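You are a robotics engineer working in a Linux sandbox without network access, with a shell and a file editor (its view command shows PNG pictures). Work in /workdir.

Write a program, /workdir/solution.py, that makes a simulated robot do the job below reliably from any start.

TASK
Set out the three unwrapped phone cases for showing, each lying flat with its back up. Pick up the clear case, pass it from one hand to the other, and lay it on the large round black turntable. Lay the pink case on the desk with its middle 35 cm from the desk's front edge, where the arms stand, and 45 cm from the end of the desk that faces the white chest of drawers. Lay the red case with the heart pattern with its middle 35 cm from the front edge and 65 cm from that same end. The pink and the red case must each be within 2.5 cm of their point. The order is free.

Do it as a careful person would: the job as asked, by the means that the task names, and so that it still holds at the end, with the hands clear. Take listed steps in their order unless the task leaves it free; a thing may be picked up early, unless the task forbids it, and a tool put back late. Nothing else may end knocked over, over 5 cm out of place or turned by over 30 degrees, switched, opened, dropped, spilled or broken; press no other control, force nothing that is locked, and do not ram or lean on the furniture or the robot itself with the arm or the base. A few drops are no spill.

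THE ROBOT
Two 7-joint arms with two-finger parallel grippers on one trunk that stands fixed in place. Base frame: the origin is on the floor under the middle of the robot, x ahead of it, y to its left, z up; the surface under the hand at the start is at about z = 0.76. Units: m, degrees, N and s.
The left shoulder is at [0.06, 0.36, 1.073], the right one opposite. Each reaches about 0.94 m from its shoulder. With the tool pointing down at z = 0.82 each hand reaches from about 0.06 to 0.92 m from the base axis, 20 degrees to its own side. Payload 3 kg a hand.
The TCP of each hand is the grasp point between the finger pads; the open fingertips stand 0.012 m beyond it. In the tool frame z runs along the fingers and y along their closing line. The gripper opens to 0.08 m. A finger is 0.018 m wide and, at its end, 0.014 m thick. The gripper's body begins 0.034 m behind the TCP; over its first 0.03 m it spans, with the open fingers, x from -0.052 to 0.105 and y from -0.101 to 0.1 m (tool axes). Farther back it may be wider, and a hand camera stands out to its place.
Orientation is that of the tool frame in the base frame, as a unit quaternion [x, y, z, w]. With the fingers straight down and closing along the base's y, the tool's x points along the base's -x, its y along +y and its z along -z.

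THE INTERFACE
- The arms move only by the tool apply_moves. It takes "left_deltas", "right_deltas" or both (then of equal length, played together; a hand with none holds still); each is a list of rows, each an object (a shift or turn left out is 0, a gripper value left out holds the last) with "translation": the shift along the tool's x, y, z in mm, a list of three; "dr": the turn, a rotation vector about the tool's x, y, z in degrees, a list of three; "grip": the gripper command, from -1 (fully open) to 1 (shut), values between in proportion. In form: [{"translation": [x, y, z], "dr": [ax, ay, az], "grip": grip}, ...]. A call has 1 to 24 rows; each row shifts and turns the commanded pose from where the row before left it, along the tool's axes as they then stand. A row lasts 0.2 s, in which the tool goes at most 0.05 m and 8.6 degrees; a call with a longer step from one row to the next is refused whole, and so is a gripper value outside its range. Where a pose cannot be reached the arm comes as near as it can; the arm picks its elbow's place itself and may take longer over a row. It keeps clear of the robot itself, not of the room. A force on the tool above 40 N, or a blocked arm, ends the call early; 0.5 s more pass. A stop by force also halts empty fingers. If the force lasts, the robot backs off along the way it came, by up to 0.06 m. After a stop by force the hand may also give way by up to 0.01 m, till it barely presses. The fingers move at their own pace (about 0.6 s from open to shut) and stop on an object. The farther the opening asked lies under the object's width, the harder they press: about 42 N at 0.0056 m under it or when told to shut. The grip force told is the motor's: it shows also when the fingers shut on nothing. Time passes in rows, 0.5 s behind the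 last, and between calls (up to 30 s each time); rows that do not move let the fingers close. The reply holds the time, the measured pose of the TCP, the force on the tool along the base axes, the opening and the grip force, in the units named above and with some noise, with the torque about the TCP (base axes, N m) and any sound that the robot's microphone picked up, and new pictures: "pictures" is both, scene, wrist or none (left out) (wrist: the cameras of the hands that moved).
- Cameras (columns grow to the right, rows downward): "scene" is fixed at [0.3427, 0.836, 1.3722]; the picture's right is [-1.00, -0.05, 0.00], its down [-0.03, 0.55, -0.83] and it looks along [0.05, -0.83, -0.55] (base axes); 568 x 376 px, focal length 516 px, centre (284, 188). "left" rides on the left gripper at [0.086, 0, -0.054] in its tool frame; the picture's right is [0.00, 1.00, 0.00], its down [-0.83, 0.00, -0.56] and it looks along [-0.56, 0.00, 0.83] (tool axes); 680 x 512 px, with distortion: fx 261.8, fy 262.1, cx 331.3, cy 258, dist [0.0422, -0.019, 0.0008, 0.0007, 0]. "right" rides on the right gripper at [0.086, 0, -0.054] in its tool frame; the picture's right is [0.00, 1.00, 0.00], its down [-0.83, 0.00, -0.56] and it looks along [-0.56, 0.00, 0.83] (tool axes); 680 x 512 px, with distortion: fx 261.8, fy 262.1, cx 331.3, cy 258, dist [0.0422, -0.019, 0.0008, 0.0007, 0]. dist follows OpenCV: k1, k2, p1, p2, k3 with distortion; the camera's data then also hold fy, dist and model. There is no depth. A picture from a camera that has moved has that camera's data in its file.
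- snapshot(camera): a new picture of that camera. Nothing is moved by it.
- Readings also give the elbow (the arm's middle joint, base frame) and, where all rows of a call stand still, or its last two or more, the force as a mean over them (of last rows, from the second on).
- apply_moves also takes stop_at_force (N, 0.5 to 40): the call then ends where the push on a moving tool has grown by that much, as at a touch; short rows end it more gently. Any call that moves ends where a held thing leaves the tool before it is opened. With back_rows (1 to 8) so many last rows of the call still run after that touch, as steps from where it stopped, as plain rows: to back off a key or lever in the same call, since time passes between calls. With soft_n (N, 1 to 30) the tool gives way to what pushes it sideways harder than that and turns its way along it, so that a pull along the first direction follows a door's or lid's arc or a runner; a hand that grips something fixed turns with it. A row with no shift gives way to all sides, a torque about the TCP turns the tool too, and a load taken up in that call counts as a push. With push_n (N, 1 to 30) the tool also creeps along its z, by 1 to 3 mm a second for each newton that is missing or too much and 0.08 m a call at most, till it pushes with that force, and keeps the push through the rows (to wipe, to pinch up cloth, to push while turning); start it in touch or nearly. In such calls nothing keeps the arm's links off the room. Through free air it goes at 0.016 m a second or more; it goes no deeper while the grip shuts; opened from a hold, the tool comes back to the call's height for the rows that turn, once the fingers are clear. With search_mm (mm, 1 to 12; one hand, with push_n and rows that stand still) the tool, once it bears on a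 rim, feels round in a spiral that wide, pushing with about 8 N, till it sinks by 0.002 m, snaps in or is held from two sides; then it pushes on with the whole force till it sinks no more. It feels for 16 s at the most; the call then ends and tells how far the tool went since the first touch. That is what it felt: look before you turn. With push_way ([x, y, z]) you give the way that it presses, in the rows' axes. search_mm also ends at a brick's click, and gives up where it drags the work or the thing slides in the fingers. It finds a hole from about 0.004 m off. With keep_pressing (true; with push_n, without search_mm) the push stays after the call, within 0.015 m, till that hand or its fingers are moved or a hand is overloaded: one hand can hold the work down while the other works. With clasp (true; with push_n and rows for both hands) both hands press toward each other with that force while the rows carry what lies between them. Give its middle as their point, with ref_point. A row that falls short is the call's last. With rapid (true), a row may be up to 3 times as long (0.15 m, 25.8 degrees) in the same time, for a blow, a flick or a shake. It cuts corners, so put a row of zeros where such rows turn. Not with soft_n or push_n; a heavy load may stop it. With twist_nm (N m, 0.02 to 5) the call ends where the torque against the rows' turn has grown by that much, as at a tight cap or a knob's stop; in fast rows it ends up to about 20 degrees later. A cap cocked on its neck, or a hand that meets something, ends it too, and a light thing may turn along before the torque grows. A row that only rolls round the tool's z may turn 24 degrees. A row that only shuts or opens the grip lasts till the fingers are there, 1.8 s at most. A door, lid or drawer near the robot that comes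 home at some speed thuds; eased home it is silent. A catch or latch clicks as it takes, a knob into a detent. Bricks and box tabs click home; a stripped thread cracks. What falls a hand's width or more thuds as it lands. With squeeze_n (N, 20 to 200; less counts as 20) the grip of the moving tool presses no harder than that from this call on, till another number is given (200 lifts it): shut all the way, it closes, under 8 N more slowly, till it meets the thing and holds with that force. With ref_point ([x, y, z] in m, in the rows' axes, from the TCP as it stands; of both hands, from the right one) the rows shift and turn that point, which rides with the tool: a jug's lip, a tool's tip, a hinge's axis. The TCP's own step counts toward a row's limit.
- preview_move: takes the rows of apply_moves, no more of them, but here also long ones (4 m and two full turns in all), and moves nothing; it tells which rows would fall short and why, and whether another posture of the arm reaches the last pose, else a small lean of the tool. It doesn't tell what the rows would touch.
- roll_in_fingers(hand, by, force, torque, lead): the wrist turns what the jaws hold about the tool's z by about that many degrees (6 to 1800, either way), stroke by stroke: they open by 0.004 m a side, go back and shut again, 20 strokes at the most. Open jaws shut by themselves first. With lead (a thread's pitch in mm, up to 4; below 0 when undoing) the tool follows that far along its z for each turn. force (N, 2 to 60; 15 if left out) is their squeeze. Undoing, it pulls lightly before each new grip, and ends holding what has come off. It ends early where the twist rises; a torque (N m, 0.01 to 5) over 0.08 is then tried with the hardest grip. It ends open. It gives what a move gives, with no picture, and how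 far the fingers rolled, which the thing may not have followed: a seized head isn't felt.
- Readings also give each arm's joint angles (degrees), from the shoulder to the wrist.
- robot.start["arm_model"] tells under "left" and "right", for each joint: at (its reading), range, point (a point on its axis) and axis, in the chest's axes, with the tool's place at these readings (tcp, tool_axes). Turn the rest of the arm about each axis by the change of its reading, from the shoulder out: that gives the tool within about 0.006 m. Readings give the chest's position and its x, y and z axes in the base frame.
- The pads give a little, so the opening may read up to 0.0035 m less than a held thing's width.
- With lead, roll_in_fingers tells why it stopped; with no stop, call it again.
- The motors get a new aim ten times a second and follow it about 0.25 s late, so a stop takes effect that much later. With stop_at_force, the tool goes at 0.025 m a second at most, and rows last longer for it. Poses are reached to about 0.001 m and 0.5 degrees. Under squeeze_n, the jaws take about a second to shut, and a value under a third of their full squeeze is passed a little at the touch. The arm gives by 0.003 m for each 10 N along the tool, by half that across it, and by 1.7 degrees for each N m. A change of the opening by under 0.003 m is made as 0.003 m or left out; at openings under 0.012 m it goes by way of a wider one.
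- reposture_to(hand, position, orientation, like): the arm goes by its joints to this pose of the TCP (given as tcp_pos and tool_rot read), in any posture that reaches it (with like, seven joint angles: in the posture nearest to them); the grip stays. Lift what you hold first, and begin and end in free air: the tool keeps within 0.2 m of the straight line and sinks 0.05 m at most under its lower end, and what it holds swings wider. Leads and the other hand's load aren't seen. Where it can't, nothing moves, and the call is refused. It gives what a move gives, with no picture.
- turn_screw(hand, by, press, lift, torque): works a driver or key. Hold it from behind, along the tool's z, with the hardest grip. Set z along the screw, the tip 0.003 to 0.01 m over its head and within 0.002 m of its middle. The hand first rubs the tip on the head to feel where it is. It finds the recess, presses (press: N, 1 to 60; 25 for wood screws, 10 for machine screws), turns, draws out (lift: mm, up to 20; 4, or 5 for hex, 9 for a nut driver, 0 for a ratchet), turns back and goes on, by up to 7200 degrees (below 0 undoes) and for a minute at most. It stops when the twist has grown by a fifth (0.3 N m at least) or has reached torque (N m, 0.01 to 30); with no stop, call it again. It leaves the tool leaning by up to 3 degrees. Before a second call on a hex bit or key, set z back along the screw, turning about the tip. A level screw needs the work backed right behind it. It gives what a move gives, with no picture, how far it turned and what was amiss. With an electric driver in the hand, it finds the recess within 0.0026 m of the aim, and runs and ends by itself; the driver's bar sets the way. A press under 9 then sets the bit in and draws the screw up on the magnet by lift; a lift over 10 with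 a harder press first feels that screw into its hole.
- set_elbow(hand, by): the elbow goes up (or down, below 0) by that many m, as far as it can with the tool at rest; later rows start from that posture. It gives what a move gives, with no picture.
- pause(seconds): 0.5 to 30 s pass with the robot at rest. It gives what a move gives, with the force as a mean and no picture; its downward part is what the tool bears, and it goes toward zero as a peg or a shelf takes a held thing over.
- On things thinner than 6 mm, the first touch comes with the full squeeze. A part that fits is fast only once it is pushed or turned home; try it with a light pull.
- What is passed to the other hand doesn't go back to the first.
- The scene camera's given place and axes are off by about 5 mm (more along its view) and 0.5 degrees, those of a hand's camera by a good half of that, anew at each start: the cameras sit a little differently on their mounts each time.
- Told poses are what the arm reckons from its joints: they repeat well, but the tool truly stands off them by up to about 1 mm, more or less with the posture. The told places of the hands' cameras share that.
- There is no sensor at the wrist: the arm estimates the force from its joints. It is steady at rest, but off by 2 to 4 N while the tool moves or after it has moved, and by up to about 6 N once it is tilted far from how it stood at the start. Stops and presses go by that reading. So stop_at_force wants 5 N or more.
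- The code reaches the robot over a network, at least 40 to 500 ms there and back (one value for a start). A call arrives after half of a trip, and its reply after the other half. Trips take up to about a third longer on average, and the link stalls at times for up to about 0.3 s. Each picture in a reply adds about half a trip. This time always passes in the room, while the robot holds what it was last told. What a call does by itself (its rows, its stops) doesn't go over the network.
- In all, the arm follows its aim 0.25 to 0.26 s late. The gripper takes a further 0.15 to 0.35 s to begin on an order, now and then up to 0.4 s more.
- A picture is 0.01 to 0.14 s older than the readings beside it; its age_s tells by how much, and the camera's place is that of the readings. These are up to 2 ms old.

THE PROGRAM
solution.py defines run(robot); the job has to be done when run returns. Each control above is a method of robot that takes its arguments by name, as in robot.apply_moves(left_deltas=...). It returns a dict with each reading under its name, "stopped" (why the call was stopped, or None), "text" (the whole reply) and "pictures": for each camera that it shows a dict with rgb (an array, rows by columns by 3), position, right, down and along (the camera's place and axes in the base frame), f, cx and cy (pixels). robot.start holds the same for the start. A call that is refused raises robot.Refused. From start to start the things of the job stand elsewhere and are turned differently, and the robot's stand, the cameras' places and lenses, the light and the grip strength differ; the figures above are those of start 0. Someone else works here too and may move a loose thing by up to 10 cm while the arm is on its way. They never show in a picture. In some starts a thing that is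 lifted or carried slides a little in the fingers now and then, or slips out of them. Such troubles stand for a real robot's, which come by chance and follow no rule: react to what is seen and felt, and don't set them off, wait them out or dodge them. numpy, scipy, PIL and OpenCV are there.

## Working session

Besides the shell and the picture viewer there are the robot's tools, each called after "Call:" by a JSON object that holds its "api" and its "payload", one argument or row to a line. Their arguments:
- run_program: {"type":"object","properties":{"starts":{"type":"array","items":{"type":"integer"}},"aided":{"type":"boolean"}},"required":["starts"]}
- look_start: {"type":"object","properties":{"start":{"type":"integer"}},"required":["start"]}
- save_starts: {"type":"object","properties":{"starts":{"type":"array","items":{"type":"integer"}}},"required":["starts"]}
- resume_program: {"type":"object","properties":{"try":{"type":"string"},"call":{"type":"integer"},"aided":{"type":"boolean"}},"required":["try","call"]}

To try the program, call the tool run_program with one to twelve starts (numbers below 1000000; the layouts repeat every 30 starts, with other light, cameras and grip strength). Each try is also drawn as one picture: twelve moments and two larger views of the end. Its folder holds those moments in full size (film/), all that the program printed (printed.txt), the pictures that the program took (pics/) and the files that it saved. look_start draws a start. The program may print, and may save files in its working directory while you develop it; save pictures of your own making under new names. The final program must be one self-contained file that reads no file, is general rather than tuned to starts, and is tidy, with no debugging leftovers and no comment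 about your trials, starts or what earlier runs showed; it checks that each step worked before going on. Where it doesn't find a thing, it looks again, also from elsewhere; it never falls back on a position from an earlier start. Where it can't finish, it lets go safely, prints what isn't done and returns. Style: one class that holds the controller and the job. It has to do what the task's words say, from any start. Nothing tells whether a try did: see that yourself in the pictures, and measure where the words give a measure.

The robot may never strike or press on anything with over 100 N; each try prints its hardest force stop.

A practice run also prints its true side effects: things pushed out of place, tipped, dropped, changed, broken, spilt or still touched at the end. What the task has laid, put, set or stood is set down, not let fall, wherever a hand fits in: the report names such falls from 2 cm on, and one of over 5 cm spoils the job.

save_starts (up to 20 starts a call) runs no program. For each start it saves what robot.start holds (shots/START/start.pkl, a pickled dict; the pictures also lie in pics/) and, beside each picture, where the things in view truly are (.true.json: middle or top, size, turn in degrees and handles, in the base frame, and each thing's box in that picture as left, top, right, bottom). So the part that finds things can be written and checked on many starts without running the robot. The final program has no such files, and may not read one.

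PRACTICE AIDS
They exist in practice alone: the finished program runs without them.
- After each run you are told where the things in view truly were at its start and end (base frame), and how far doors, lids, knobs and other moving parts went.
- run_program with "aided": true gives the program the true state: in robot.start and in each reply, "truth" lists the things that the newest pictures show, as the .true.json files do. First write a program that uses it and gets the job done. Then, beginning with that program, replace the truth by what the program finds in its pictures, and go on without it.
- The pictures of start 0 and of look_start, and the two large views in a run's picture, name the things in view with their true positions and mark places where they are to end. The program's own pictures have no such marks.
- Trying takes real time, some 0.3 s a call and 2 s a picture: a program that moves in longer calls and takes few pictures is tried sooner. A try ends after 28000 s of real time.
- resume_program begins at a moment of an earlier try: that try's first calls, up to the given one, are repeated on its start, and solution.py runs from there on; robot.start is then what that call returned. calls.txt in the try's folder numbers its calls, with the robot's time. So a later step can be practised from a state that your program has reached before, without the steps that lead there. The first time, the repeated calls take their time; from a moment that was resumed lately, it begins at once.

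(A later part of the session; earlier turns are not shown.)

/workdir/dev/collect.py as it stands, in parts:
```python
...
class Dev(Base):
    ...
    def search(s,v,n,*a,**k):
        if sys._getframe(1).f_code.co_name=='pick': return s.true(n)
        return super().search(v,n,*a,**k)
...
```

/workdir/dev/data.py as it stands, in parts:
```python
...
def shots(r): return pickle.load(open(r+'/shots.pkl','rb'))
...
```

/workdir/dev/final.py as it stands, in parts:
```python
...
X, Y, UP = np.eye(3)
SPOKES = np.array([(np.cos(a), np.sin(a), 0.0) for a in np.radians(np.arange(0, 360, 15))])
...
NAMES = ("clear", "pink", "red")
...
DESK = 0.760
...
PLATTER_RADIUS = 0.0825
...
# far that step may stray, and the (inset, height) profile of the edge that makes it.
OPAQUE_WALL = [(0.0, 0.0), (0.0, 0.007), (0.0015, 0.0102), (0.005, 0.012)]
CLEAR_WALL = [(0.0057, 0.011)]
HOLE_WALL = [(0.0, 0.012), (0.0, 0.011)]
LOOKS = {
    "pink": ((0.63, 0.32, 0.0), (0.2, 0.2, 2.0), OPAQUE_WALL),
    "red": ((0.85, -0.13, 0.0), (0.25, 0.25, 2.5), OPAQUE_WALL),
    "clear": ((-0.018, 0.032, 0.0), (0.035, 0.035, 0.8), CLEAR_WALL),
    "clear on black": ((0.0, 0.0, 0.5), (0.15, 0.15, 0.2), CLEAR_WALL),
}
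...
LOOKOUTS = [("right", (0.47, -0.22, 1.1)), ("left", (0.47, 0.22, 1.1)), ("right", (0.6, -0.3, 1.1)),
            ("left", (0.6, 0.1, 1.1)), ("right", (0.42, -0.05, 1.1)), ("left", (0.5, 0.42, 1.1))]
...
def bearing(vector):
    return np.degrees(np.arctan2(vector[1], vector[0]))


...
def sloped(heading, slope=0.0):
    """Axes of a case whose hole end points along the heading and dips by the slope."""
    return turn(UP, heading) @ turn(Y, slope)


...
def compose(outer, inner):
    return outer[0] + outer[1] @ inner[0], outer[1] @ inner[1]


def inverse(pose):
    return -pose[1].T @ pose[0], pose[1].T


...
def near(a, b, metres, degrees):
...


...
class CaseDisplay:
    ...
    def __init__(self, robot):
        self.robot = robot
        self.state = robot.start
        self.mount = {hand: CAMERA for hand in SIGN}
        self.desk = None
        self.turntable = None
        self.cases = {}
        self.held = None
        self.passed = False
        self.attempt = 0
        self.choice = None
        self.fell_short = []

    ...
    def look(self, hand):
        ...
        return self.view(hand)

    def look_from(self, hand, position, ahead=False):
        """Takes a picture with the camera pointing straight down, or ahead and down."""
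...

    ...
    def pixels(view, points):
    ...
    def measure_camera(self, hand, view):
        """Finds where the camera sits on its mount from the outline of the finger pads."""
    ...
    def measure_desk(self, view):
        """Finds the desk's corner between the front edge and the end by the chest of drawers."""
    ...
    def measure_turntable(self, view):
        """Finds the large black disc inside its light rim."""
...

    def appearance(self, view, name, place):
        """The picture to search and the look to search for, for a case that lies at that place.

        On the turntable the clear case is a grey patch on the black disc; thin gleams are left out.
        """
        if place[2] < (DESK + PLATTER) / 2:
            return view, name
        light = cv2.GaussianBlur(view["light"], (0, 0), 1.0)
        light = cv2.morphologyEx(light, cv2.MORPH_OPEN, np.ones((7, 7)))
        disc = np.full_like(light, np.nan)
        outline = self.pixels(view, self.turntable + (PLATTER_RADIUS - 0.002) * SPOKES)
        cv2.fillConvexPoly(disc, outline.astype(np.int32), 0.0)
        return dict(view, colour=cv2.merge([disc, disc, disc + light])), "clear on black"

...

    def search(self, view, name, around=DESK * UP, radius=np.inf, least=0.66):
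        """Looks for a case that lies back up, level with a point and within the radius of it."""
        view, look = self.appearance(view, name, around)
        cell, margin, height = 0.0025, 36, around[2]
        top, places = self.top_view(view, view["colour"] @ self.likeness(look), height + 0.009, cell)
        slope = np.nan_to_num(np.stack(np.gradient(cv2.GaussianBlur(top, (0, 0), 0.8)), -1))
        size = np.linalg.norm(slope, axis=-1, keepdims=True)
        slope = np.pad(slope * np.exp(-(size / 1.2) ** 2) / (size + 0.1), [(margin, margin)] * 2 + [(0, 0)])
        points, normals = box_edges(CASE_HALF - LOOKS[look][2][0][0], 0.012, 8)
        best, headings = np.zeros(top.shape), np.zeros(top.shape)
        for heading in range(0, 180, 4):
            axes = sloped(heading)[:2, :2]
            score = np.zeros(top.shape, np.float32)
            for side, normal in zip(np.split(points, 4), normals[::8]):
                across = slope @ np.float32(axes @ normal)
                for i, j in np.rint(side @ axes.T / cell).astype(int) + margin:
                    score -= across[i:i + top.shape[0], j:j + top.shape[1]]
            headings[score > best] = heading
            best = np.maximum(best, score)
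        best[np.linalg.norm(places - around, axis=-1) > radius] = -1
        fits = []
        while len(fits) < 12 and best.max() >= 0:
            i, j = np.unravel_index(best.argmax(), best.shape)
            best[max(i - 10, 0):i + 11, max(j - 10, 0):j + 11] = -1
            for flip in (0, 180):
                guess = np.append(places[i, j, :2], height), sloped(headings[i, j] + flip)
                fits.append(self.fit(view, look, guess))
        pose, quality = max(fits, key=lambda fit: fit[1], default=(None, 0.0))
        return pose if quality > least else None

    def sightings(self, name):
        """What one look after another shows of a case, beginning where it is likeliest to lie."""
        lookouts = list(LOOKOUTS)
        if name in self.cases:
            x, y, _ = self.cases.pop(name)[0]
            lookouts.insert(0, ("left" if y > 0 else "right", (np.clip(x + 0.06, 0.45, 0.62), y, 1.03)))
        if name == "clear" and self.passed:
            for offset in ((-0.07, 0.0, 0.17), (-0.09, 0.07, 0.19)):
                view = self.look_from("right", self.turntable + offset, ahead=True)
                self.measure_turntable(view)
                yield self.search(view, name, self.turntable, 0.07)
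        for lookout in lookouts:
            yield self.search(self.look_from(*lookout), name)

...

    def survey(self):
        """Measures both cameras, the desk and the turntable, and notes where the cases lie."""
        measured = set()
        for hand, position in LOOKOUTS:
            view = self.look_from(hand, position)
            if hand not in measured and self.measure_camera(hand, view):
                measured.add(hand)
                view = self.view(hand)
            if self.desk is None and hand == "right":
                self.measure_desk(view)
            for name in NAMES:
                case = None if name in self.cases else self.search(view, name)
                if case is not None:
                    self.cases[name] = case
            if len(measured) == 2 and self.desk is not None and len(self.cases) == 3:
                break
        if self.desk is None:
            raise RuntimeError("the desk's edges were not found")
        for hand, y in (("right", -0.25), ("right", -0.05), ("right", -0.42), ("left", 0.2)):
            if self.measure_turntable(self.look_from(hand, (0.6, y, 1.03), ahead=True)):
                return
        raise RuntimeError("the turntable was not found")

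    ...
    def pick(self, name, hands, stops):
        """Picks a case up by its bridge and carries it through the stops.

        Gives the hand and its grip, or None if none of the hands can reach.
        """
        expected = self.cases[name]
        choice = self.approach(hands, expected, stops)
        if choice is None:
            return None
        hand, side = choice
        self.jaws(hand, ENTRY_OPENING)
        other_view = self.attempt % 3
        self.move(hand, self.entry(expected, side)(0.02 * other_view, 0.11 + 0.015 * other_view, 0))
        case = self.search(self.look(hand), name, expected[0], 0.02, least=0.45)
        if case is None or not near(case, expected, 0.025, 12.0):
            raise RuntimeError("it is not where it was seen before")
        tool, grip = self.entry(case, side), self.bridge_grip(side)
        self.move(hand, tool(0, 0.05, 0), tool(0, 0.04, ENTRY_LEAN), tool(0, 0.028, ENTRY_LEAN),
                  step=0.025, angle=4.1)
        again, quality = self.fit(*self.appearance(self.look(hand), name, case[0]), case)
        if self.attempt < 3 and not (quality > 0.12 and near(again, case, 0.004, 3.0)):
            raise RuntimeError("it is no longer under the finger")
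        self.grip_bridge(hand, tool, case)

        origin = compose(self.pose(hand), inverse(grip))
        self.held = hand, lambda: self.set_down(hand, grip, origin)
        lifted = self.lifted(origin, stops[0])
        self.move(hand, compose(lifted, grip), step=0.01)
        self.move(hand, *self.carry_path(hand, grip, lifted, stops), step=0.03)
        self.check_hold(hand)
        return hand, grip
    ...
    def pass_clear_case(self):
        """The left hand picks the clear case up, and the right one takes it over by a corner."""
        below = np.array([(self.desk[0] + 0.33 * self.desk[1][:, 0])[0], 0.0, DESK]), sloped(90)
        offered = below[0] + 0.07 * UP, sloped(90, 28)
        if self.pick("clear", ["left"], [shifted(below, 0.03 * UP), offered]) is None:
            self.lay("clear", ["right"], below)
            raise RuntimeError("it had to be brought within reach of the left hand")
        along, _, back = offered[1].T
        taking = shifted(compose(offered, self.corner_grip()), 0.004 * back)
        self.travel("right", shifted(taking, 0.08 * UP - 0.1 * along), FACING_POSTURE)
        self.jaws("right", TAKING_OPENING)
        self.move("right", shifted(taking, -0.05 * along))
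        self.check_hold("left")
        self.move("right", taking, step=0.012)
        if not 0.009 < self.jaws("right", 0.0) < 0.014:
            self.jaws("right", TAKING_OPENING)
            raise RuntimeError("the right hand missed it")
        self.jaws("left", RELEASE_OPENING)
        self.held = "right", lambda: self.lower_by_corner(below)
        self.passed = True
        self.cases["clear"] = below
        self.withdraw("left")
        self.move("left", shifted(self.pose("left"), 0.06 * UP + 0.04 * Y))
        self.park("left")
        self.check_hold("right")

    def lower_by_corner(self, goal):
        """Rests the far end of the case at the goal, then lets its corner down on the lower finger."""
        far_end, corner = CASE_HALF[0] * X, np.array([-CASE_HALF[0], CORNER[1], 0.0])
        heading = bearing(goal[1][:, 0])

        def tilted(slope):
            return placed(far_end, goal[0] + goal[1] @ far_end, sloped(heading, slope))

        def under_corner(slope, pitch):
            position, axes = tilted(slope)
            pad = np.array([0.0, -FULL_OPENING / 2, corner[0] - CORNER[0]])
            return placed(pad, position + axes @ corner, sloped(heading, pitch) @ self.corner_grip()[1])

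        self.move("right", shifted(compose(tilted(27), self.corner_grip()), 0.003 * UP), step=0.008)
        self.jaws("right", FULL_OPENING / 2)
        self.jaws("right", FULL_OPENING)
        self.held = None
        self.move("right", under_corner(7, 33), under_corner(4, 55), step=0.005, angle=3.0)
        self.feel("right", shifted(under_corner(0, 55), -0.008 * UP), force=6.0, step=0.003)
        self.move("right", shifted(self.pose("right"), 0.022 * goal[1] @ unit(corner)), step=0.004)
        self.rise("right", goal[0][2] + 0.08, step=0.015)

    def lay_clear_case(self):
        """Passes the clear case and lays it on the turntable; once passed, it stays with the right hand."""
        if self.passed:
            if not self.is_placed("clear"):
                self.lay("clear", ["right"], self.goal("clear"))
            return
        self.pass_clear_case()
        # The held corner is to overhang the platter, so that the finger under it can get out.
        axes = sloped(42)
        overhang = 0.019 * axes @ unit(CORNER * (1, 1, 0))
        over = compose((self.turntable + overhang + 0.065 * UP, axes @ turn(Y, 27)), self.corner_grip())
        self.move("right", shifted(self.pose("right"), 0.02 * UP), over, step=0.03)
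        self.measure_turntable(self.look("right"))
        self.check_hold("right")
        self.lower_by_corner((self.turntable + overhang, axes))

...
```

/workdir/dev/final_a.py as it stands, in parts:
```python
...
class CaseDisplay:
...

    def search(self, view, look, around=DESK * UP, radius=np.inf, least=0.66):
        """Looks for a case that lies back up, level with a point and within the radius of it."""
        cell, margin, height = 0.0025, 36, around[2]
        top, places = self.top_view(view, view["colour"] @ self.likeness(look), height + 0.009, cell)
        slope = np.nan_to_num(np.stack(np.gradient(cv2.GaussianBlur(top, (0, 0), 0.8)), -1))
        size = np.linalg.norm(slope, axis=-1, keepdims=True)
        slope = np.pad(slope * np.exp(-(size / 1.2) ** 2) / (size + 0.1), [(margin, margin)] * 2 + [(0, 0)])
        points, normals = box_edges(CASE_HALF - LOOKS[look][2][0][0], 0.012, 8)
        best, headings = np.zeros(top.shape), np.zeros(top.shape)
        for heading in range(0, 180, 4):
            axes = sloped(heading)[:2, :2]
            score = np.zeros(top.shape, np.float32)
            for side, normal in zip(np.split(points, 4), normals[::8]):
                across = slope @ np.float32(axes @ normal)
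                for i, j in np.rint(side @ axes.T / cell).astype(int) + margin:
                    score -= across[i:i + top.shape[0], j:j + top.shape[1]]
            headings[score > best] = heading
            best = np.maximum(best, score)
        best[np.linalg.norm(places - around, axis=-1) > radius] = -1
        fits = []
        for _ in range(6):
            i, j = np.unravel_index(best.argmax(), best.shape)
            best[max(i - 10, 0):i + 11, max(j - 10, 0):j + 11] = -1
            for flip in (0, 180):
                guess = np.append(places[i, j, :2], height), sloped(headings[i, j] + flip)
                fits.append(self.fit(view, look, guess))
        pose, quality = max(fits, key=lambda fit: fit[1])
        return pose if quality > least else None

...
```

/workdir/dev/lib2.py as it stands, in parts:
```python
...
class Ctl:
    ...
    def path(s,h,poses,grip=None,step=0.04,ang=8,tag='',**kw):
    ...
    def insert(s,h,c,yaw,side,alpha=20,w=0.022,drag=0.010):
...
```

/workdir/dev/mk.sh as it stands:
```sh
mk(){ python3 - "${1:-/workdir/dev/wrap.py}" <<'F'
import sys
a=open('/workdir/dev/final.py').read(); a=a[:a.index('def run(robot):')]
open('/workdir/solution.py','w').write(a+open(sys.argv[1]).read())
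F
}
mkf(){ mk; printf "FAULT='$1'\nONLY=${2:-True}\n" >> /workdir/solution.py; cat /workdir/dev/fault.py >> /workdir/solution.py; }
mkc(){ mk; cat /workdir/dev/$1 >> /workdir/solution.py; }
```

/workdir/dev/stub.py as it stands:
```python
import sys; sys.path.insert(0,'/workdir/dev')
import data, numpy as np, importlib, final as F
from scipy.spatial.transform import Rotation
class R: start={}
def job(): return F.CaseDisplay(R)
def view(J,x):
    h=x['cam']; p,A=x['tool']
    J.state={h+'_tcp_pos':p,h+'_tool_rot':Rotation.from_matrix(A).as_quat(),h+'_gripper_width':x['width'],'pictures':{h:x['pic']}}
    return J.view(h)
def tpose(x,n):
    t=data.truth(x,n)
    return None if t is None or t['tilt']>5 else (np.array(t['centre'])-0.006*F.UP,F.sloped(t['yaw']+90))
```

View /workdir/dev/o.png

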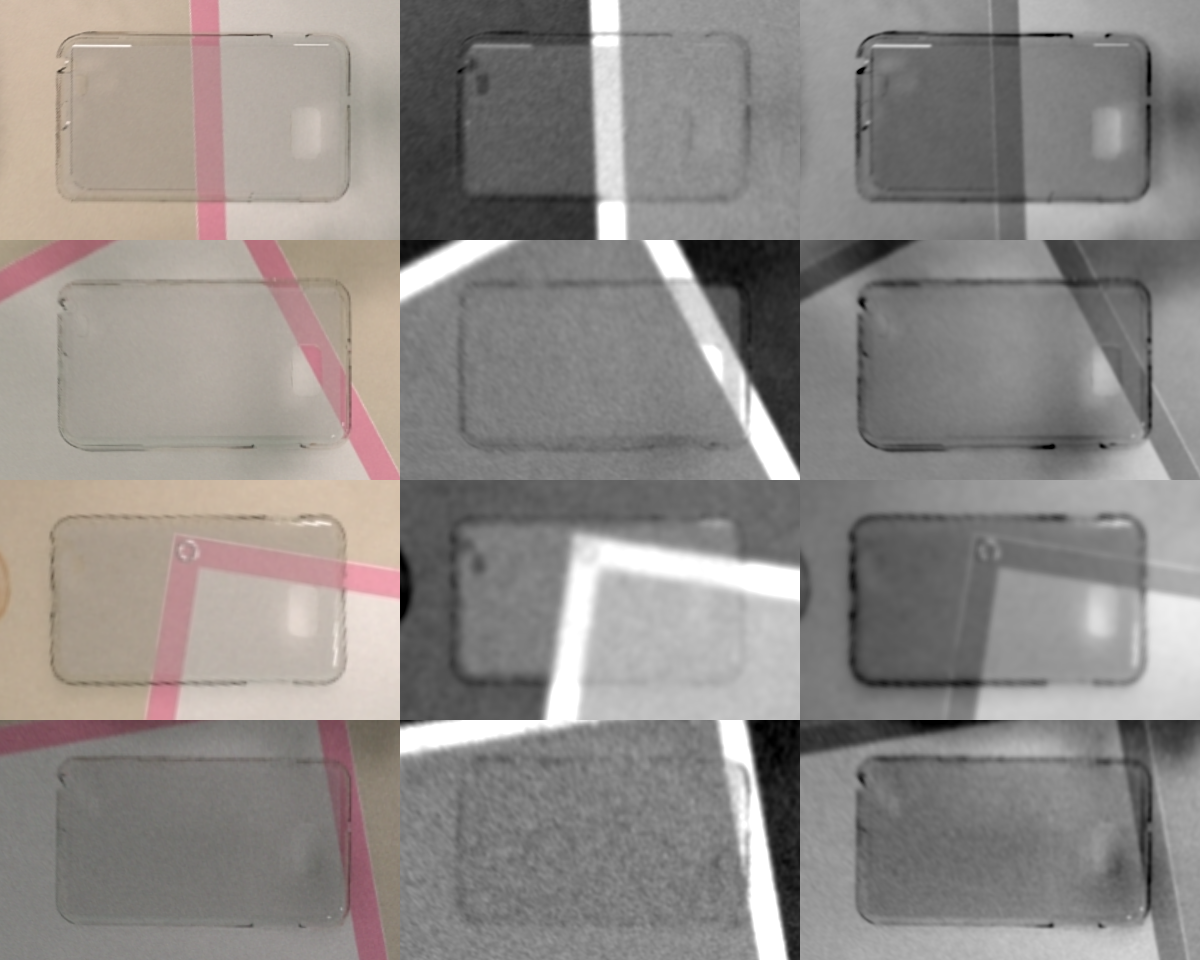

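```bash
cd /workdir/dev; cat > t13.py <<'E'
from stub import *
import glob,cv2,sys,pickle,os
np.set_printoptions(suppress=True,linewidth=200,precision=3)
def load():
    if os.path.exists('b.pkl'): return pickle.load(open('b.pkl','rb'))
    out=[]
    for r in sorted(glob.glob('/workdir/runs/027_*'))+['/workdir/runs/026_start140']:
        S=data.shots(r); J=job()
        for x in S[:2]: J.measure_camera(x['cam'],view(J,x))
        for i,x in enumerate(S[5:],5):
            if not x['tag'].endswith('clear'): continue
            T=tpose(x,'clear')
            if T is None: continue
            h=x['tool'][0][2]-F.DESK
            kind='near' if h<0.09 else 'hover' if 'pick' in x['tag'] else 'look'
            x=dict(x,mount=J.mount[x['cam']],kind=kind,T=T,id=r.split('/')[-1]+':'+str(i)); out.append(x)
    pickle.dump(out,open('b.pkl','wb')); return out
def getview(J,x):
    J.mount[x['cam']]=x['mount']; return view(J,x)
class J2(F.CaseDisplay):
    def fit(s,*a,**k):
        r=super().fit(*a,**k); s.fits.append(r); return r
def judge(fits,T):
    good=max([(q,p) for p,q in fits if F.near(p,T,0.012,6)],default=(0,None),key=lambda a:a[0])
    flip=max([q for p,q in fits if F.near(p,T,0.012,200) and not F.near(p,T,0.012,6)],default=0)
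    bad=max([q for p,q in fits if not F.near(p,T,0.012,200)],default=0)
    err=(T[1].T@(F.compose(good[1],(np.array([*F.HOLE,0]),np.eye(3)))[0]-F.compose(T,(np.array([*F.HOLE,0]),np.eye(3)))[0]))[:2]*1000 if good[1] else (np.nan,np.nan)
    return good[0],flip,bad,*err
if __name__=='__main__':
    F.LOOKS['v1']=((0,0,-0.09),(0.12,0.15,0.3),F.OPAQUE_WALL)
    for kind in ('hover','look'):
      for x in load():
        if x['kind']!=kind: continue
        J=J2(R); v=getview(J,x); T=x['T']; res=[]
        for n in ('clear','v1'):
            J.fits=[]; J.search(v,n,*((T[0]+(0.003,0.002,0),0.02) if kind=='hover' else ()))
            res.append('%.2f %.2f %.2f %4.1f %4.1f'%judge(J.fits,T))
        print(kind,x['id'][4:].ljust(12),' | '.join(res))
E
python3 t13.py | head -75
```

```text
hover start160:7   0.32 0.23 0.00  3.4 -1.7 | 0.80 0.36 0.00  2.3  0.4
hover start160:10  0.19 0.18 0.00  2.9 -5.0 | 0.78 0.38 0.00  1.8 -0.4
hover start160:14  0.11 0.10 0.00  1.8 -0.7 | 0.38 0.30 0.00  1.0  0.7
hover start160:18  0.25 0.24 0.00  0.4  1.4 | 0.97 0.43 0.00 -0.6 -0.1
hover start160:22  0.58 0.31 0.00  1.3 -0.6 | 0.35 0.38 0.00  0.5  0.8
hover start163:7   0.27 0.28 0.00  1.3  0.7 | 0.99 0.39 0.00  0.6 -0.6
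hover start163:11  0.00 0.00 0.21  nan  nan | 0.54 0.39 0.00  0.6  1.4
hover start163:15  0.18 0.24 0.00  1.9 -0.6 | 0.90 0.34 0.00  0.6 -0.6
hover start163:19  0.93 0.36 0.00  0.5 -0.2 | 0.47 0.38 0.00  6.8 -1.7
hover start170:7   0.20 0.24 0.00 -0.2 -1.1 | 0.97 0.38 0.00  0.6 -1.1
hover start170:11  0.14 0.15 0.00  1.3  0.5 | 0.70 0.36 0.00  0.6  0.3
hover start170:15  0.28 0.28 0.00  0.2  0.8 | 0.74 0.43 0.00 -0.4 -0.9
hover start170:19  0.58 0.29 0.00  1.3 -0.6 | 0.75 0.31 0.00  0.2  1.7
hover start190:6   0.97 0.38 0.00  1.0  0.5 | 0.84 0.38 0.00 -0.5 -0.3
hover start190:10  0.21 0.21 0.00 -0.6  0.5 | 0.95 0.35 0.00  0.2 -0.4
hover start190:14  0.09 0.09 0.00  0.6  4.4 | 0.79 0.37 0.00 -0.7 -0.7
hover start190:18  0.24 0.26 0.00  0.4 -0.2 | 0.72 0.39 0.00 -0.1  0.0
hover start190:22  0.97 0.46 0.00  1.2 -0.8 | 0.40 0.37 0.00  1.0 -0.5
hover start53:7    0.25 0.23 0.00  1.1 -2.2 | 0.97 0.37 0.00  0.5 -2.1
hover start53:11   0.06 0.03 0.00  1.2 -5.1 | 0.50 0.32 0.00  0.6  2.0
hover start53:15   0.19 0.21 0.00 -0.4 -0.8 | 0.49 0.38 0.00 -0.2 -1.1
hover start53:19   0.92 0.33 0.00  0.7  0.5 | 0.55 0.33 0.00  7.2  4.5
look start160:5   0.20 0.21 0.28 -1.1 -3.1 | 0.93 0.33 0.75  0.6 -1.1
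look start160:6   0.20 0.25 0.28 -1.4 -3.8 | 0.00 0.00 0.57  nan  nan
look start160:9   0.00 0.00 0.09  nan  nan | 0.00 0.00 0.41  nan  nan
look start160:12  0.00 0.00 0.33  nan  nan | 0.88 0.33 0.58  0.2  1.5
look start160:13  0.00 0.00 0.22  nan  nan | 0.00 0.00 0.62  nan  nan
look start160:16  0.24 0.24 0.26 -1.2 -0.8 | 0.94 0.38 0.52 -1.3  1.2
look start160:17  0.28 0.28 0.10 -1.8  4.7 | 0.64 0.34 0.40 -1.6  0.6
look start160:20  0.66 0.30 0.21 -0.7 -0.2 | 0.73 0.38 0.35 -0.7 -1.0
look start160:21  0.73 0.35 0.33  0.0  0.3 | 0.62 0.34 0.50  9.4 -2.4
look start160:24  0.85 0.37 0.49  1.2 -0.0 | 0.57 0.39 0.48  0.4 -0.4
look start160:25  0.92 0.38 0.61  0.5  0.1 | 0.57 0.33 0.51  9.9 -2.2
look start163:5   0.21 0.29 0.31 -1.4  2.4 | 0.95 0.35 0.39  0.9  0.8
look start163:6   0.26 0.27 0.53  0.7  0.3 | 0.36 0.34 0.52 -1.1 -1.0
look start163:9   0.00 0.00 0.46  nan  nan | 0.91 0.35 0.60 -6.2 -0.3
look start163:10  0.00 0.00 0.31  nan  nan | 0.00 0.00 0.64  nan  nan
look start163:13  0.15 0.18 0.49 -7.4  4.8 | 0.93 0.33 0.30  0.7 -0.8
look start163:14  0.16 0.16 0.43  0.2  5.6 | 0.93 0.33 0.52  0.8 -0.7
look start163:17  0.90 0.28 0.10  0.4  0.7 | 0.68 0.38 0.23  1.0 -0.3
look start163:18  0.92 0.30 0.50 -2.1 -4.3 | 0.00 0.00 0.58  nan  nan
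look start163:21  0.97 0.37 0.47 -1.0 -2.4 | 0.85 0.47 0.48  6.7 -2.3
look start163:22  0.97 0.43 0.57  0.4  0.1 | 0.61 0.51 0.32  1.5 -0.3
look start170:5   0.19 0.18 0.22 -0.6  1.2 | 0.98 0.38 0.43  0.2 -0.9
look start170:6   0.19 0.19 0.25 -1.8 -0.6 | 0.98 0.38 0.67 -0.0 -1.8
look start170:9   0.06 0.05 0.27  1.9  1.8 | 0.81 0.36 0.68 -0.1  0.5
look start170:10  0.00 0.00 0.51  nan  nan | 0.00 0.00 0.36  nan  nan
look start170:13  0.26 0.27 0.20 -0.3  4.6 | 0.84 0.39 0.45 -1.2  0.6
look start170:14  0.22 0.46 0.37 -2.8 -4.5 | 0.68 0.88 0.57 -0.9 -1.0
look start170:17  0.69 0.31 0.23 -0.4  1.2 | 0.71 0.36 0.39 -0.1  0.1
look start170:18  0.56 0.28 0.23 -1.1 -1.1 | 0.57 0.37 0.54  0.1  1.1
look start170:21  0.96 0.36 0.52 -2.1 -0.5 | 0.75 0.48 0.28  5.7 -1.0
look start170:22  0.96 0.54 0.39  0.1 -1.5 | 0.61 0.47 0.37  1.7  7.9
look start190:5   1.00 0.40 0.34 -0.2  2.0 | 0.44 0.38 0.42 -1.2  1.3
look start190:8   0.18 0.18 0.51 -2.0 -4.2 | 0.91 0.32 0.41  0.1 -0.9
look start190:9   0.00 0.00 0.45  nan  nan | 0.00 0.00 0.59  nan  nan
look start190:12  0.00 0.00 0.35  nan  nan | 0.97 0.38 0.68 -1.4 -0.4
look start190:13  0.00 0.00 0.08  nan  nan | 0.00 0.00 0.75  nan  nan
look start190:16  0.21 0.23 0.41 -10.3  0.2 | 0.79 0.28 0.29 -0.7 -0.4
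look start190:17  0.23 0.28 0.20 -5.5  0.4 | 0.85 0.34 0.48 -3.9 -0.7
look start190:20  0.93 0.35 0.21  0.3 -0.5 | 0.74 0.38 0.26  0.8 -1.5
look start190:21  0.93 0.32 0.19 -2.3 -2.1 | 0.33 0.33 0.42 -1.8 -2.4
look start190:24  1.00 0.40 0.43 -0.2 -0.4 | 0.38 0.38 0.24 -0.6 -1.0
look start190:25  0.88 0.36 0.20 -1.6  0.4 | 0.00 0.00 0.77  nan  nan
look start53:5    0.18 0.18 0.26  0.8  1.4 | 0.99 0.39 0.35  1.4 -0.5
look start53:6    0.00 0.00 0.38  nan  nan | 0.97 0.38 0.65  1.7 -0.2
look start53:9    0.00 0.00 0.32  nan  nan | 0.83 0.34 0.58 -0.3  0.3
look start53:10   0.00 0.00 0.52  nan  nan | 0.00 0.00 0.62  nan  nan
look start53:13   0.20 0.20 0.27 -1.1  1.1 | 0.93 0.34 0.51  0.1 -1.2
look start53:14   0.20 0.21 0.38 -2.0 -7.2 | 0.93 0.33 0.56  0.6 -1.8
look start53:17   0.93 0.34 0.17  0.9  0.2 | 0.46 0.35 0.25  1.1 -0.2
look start53:18   0.94 0.33 0.46  0.8  0.7 | 0.53 0.24 0.50 11.7  1.1
look start53:21   0.95 0.41 0.48 -0.2  1.7 | 0.73 0.51 0.32  7.3  0.8
look start53:22   0.97 0.55 0.33  1.4  1.3 | 0.55 0.52 0.60  1.7  0.2
look start140:5   0.00 0.00 0.43  nan  nan | 0.00 0.00 0.59  nan  nan
```

```bash
cd /workdir/dev; cat > t14.py <<'E'
from t13 import *
import itertools
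X=[x for x in load()]
J=job(); D=[]
rng=np.random.default_rng(0)
for x in X:
    v=getview(J,x); T=x['T']
    g=F.compose(T,(np.array([*rng.uniform(-.002,.002,2),0]),F.sloped(rng.uniform(-2,2))))
    if x['kind']=='look' and np.linalg.norm((v['position']-T[0])[:2])>0.13: continue
    q=J.fit(v,'clear',g)[1]
    if q>(0.66 if x['kind']=='look' else 0.45): continue
    D.append((x,v,g))
print(len(D))
def ev(look):
    F.LOOKS['v']=look; res={k:[] for k in('look','hover','near')}
    for x,v,g in D:
        fits=[J.fit(v,'v',g)]+([J.fit(v,'v',(g[0],g[1]@F.sloped(180)))] if x['kind']!='near' else [])
        good,flip,bad,ex,ey=judge(fits,x['T']); res[x['kind']].append((good,flip,abs(ex),abs(ey)))
    s=''
    for k,A in res.items():
        A=np.nan_to_num(np.array(A),nan=12); s+=f" {k[0]} q{np.sort(A[:,0])[[0,1,2,len(A)//2]].round(2)} f{A[:,1].max():.2f} x{np.sort(A[:,2])[[len(A)//2,-2,-1]].round(1)}"
    print(look[0],look[1],s,flush=True)
if __name__=='__main__':
  W=F.OPAQUE_WALL
  for step,spread in [((0,0,-0.09),(0.12,0.15,0.3)),((0,0,-0.07),(0.25,0.25,0.4)),((-0.009,0.016,-0.045),(0.12,0.15,0.3)),((-0.005,0.008,-0.06),(0.15,0.15,0.4)),((-0.012,0.008,-0.06),(0.25,0.15,0.4)),((-0.01,0.004,-0.06),(0.25,0.15,0.4)),((-0.006,0.01,-0.05),(0.15,0.12,0.5)),((-0.02,0.008,-0.05),(0.25,0.15,0.5))]:
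    ev((step,spread,W))
E
python3 t14.py
```

```text
57
(0, 0, -0.09) (0.12, 0.15, 0.3)  l q[0.36 0.73 0.78 0.93] f0.40 x[0.7 1.7 6.2] h q[0.38 0.49 0.53 0.78] f0.43 x[0.6 1.7 2.2] n q[0.   0.   0.   0.38] f0.42 x[ 3.3 12.  12. ]
(0, 0, -0.07) (0.25, 0.25, 0.4)  l q[0.36 0.85 0.92 0.95] f0.50 x[0.6 1.7 6.1] h q[0.54 0.66 0.73 0.9 ] f0.53 x[0.6 1.8 2.3] n q[0.   0.   0.   0.44] f0.22 x[ 3.2 12.  12. ]
(-0.009, 0.016, -0.045) (0.12, 0.15, 0.3)  l q[0.63 0.79 0.84 0.96] f0.40 x[0.9 1.8 8.5] h q[0.4  0.5  0.57 0.75] f0.45 x[0.6 1.7 2.2] n q[0.   0.   0.   0.49] f0.57 x[ 1.4 12.  12. ]
(-0.005, 0.008, -0.06) (0.15, 0.15, 0.4)  l q[0.6  0.84 0.86 0.95] f0.59 x[0.9 5.9 8.7] h q[0.5  0.65 0.68 0.86] f0.50 x[0.6 1.8 2.4] n q[0.   0.   0.   0.43] f0.45 x[ 2.7 12.  12. ]
(-0.012, 0.008, -0.06) (0.25, 0.15, 0.4)  l q[0.56 0.91 0.94 0.97] f0.52 x[0.8 6.  8.7] h q[0.52 0.66 0.68 0.86] f0.49 x[0.6 1.8 2.2] n q[0.   0.   0.   0.46] f0.45 x[ 3.5 12.  12. ]
(-0.01, 0.004, -0.06) (0.25, 0.15, 0.4)  l q[0.57 0.94 0.95 0.96] f0.54 x[0.7 5.9 8.9] h q[0.55 0.7  0.71 0.91] f0.52 x[0.5 1.8 2.3] n q[0.   0.   0.   0.46] f0.46 x[ 1.7 12.  12. ]
(-0.006, 0.01, -0.05) (0.15, 0.12, 0.5)  l q[0.57 0.79 0.82 0.95] f0.53 x[1.1 5.9 7.8] h q[0.35 0.5  0.5  0.66] f0.44 x[0.6 1.6 2.1] n q[0.   0.   0.   0.33] f0.16 x[ 2.9 12.  12. ]
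(-0.02, 0.008, -0.05) (0.25, 0.15, 0.5)  l q[0.61 0.79 0.85 0.97] f0.40 x[0.8 2.1 8.5] h q[0.36 0.52 0.53 0.86] f0.46 x[0.5 1.7 2.2] n q[0.   0.   0.   0.42] f0.29 x[ 1. 12. 12.]
```

```bash
cd /workdir/dev; cat > t15.py <<'E'
from t13 import *
F.LOOKS['v']=((-0.01,0.004,-0.06),(0.25,0.15,0.4),F.OPAQUE_WALL)
bad=[];good=[]
for r in sorted(glob.glob('/workdir/runs/027_*')+glob.glob('/workdir/runs/026_*')+glob.glob('/workdir/runs/024_*'))[int(sys.argv[1])::2]:
    S=data.shots(r); J=J2(R); J.fits=[]
    for x in S[:2]: J.measure_camera(x['cam'],view(J,x))
    J.measure_desk(view(J,S[0]))
    for i,x in enumerate(S):
        if not x['tag'].startswith(('look_down','look_from')) or abs(x['tool'][1][2,2])>0.9: continue
        v=view(J,x); T=tpose(x,'clear'); J.fits=[]
        J.search(v,'v',F.compose(J.desk,(np.array([0.3,0.6,0]),np.eye(3)))[0],float(sys.argv[2]))
        for p,q in J.fits:
            d=F.compose(F.inverse(J.desk),p)
            if q>0.55 and (T is None or not F.near(p,T,0.015,200)): bad.append((round(q,2),d[0][:2].round(2).tolist(),round(F.bearing(d[1][:,0])),r[-12:],i))
        if T is not None and '027' in r and x['tag'].endswith('clear') and np.linalg.norm((v['position']-T[0])[:2])<0.13: good.append(judge(J.fits,T)[0])
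print(*sorted(bad)[::-1][:12],sep='\n'); print(np.sort(good).round(2))
E
python3 t15.py 0 0.3 > a.txt & python3 t15.py 1 0.3; wait; cat a.txt
```

```text
(np.float64(0.72), [0.52, 0.81], -170, '027_start163', 30)
(np.float64(0.72), [0.07, 0.73], -85, '027_start190', 29)
(np.float64(0.69), [0.53, 0.8], 0, '024_start138', 14)
(np.float64(0.69), [0.53, 0.8], 0, '024_start138', 9)
(np.float64(0.68), [0.52, 0.79], -173, '026_start140', 10)
(np.float64(0.68), [0.07, 0.75], 48, '024_start131', 0)
(np.float64(0.66), [0.52, 0.8], -174, '027_start190', 20)
(np.float64(0.66), [0.52, 0.79], 0, '026_start140', 10)
(np.float64(0.65), [0.51, 0.81], -172, '027_start163', 9)
(np.float64(0.65), [0.36, 0.64], 1, '024_start133', 15)
(np.float64(0.65), [0.09, 0.77], 44, '024_start131', 12)
(np.float64(0.65), [0.07, 0.8], -118, '026_start140', 8)
[0.58 0.73 0.79 0.86 0.9  0.94 0.94 0.95 0.95 0.96 0.96 0.96 0.96 1.  ]
(np.float64(0.78), [0.52, 0.8], -3, '027_start160', 1)
(np.float64(0.78), [0.52, 0.79], 6, '027_start160', 20)
(np.float64(0.73), [0.52, 0.8], -169, '/027_start53', 17)
(np.float64(0.71), [0.52, 0.81], 3, '024_start130', 1)
(np.float64(0.7), [0.51, 0.79], -172, '027_start160', 20)
(np.float64(0.69), [0.52, 0.8], 0, '027_start170', 21)
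(np.float64(0.69), [0.07, 0.72], -84, '027_start160', 29)
(np.float64(0.68), [0.53, 0.77], 43, '027_start160', 16)
(np.float64(0.68), [0.52, 0.8], -172, '/027_start53', 9)
(np.float64(0.67), [0.52, 0.81], -171, '/027_start53', 14)
(np.float64(0.67), [0.07, 0.72], -87, '027_start160', 5)
(np.float64(0.66), [0.52, 0.8], -171, '/027_start53', 6)
[0.85 0.86 0.86 0.91 0.94 0.95 0.95 0.96 0.97 0.98 0.98 0.99 0.99 0.99 0.99 1.   1.   1.  ]
```

```bash
cd /workdir/dev; python3 - <<'E'
s=open('final.py').read()
def rep(a,b):
    global s
    assert s.count(a)==1,(s.count(a),a)
    s=s.replace(a,b)
rep('''OPAQUE_WALL = [''','''OUTER_WALL = [''')
rep('''CLEAR_WALL = [''','''CLEAR_BACK = [''')
s=s.replace('OPAQUE_WALL','OUTER_WALL').replace('CLEAR_WALL','CLEAR_BACK')
rep('''    "clear on black": (''','''    "clear on white": ((-0.01, 0.004, -0.06), (0.25, 0.15, 0.4), OUTER_WALL),
    "clear on black": (''')
rep('''        self.cases = {}
''','''        self.cases = {}
        self.looks = {name: name for name in NAMES}
''')
a=s.index('    def appearance('); b=s.index('    def fit(')
s=s[:a]+'''    def platter_only(self, view):
        """The picture cut down to the shades of grey on the black disc, without thin gleams."""
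        light = cv2.GaussianBlur(view["light"], (0, 0), 1.0)
        light = cv2.morphologyEx(light, cv2.MORPH_OPEN, np.ones((7, 7)))
        disc = np.full_like(light, np.nan)
        outline = self.pixels(view, self.turntable + (PLATTER_RADIUS - 0.002) * SPOKES)
        cv2.fillConvexPoly(disc, outline.astype(np.int32), 0.0)
        return dict(view, colour=cv2.merge([disc, disc, disc + light]))

'''+s[b:]
rep('''    def search(self, view, name, around=DESK * UP, radius=np.inf, least=0.66):
        """Looks for a case that lies back up, level with a point and within the radius of it."""
        view, look = self.appearance(view, name, around)
''','''    def search(self, view, look, around=DESK * UP, radius=np.inf, least=0.66):
        """Looks for a case that lies back up, level with a point and within the radius of it."""
        if look == "clear on black":
            view = self.platter_only(view)
''')
a=s.index('    def sightings('); b=s.index('    def survey')
s=s[:a]+'''    def searches(self, name):
        """Picture after picture to search for a case, each with the look and the area to search."""
        last = self.cases.pop(name, None)
        lookouts = list(LOOKOUTS)
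        if last is not None:
            x, y, _ = last[0]
            lookouts.insert(0, ("left" if y > 0 else "right", (np.clip(x + 0.06, 0.45, 0.62), y, 1.03)))
        if name == "clear" and self.passed:
            for offset in ((-0.07, 0.0, 0.17), (-0.09, 0.07, 0.19)):
                view = self.look_from("right", self.turntable + offset, ahead=True)
                self.measure_turntable(view)
                yield view, "clear on black", self.turntable, 0.07
        for lookout in lookouts:
            view = self.look_from(*lookout)
            yield view, name
            # On white the clear case is faint and much else resembles it, so the area is kept small.
            if name == "clear" and last is not None:
                yield view, "clear on white", np.append(last[0][:2], DESK), 0.2

    def find(self, name):
        """Finds a case: first where it is likeliest to lie, then from elsewhere."""
        for view, look, *area in self.searches(name):
            case = self.search(view, look, *area)
            if case is not None:
                self.cases[name], self.looks[name] = case, look
                return True
        return False

'''+s[b:]
rep('''        expected = self.cases[name]
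''','''        expected, look = self.cases[name], self.looks[name]
''')
rep('''self.search(self.look(hand), name, expected[0], 0.02, least=0.45)''','''self.search(self.look(hand), look, expected[0], 0.02, least=0.45)''')
rep('''        again, quality = self.fit(*self.appearance(self.look(hand), name, case[0]), case)
        if self.attempt < 3 and not (quality > 0.12 and near(again, case, 0.004, 3.0)):
            raise RuntimeError("it is no longer under the finger")
''','''        # From so near, the hand's shadow may hide the edges, so later attempts go by touch alone.
        if self.attempt < 3 and look == name:
            again, quality = self.fit(self.look(hand), look, case)
            if quality < 0.12 or not near(again, case, 0.004, 3.0):
                raise RuntimeError("it is no longer under the finger")
''')
open('final.py','w').write(s)
E
sed -i 's/F.OPAQUE_WALL/F.OUTER_WALL/' t1[345].py
sed -n '/INJECT/,/look 5/p' ../runs/026_start135/log.txt | cut -c1-150; sed -n '/def lower_by_corner/,/def lay_clear/p' final.py >/dev/null; . ./mk.sh; mkf A0.0
```

```text
[57] INJECT slip right [ 0.534 -0.059  0.873]
[58]  jaws right 0.035 0.0347 0.0 z 0.8729
[60]  jaws right 0.0 0.0 28.3 z 0.887
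[60] let_go RuntimeError('injected slip')
[70] look 5 look_from clear right ([0.567, -0.003, 0.766], 88.0, 0)
```

```bash
cd /workdir/dev; python3 - <<'E'
s=open('final.py').read()
def rep(a,b):
    global s
    assert s.count(a)==1,(s.count(a),a)
    s=s.replace(a,b)
rep('''    def lower_by_corner(self, goal):
        """Rests the far end of the case at the goal, then lets its corner down on the lower finger."""
''','''    def lower_by_corner(self, goal, slopes):
        """Rests the far end of the case at the goal, then lets its corner down on the lower finger.

        The hand tips up while the case sinks from the one slope to the other.
        """
''')
rep('under_corner(7, 33), under_corner(4, 55), step','under_corner(slopes[0], 33), under_corner(slopes[1], 55), step')
rep('self.lower_by_corner(below)','self.lower_by_corner(below, (16, 9))')
rep('self.lower_by_corner((self.turntable + overhang, axes))','self.lower_by_corner((self.turntable + overhang, axes), (7, 4))')
open('final.py','w').write(s)
E
. ./mk.sh; mkf D
```

```text
(no output)
```

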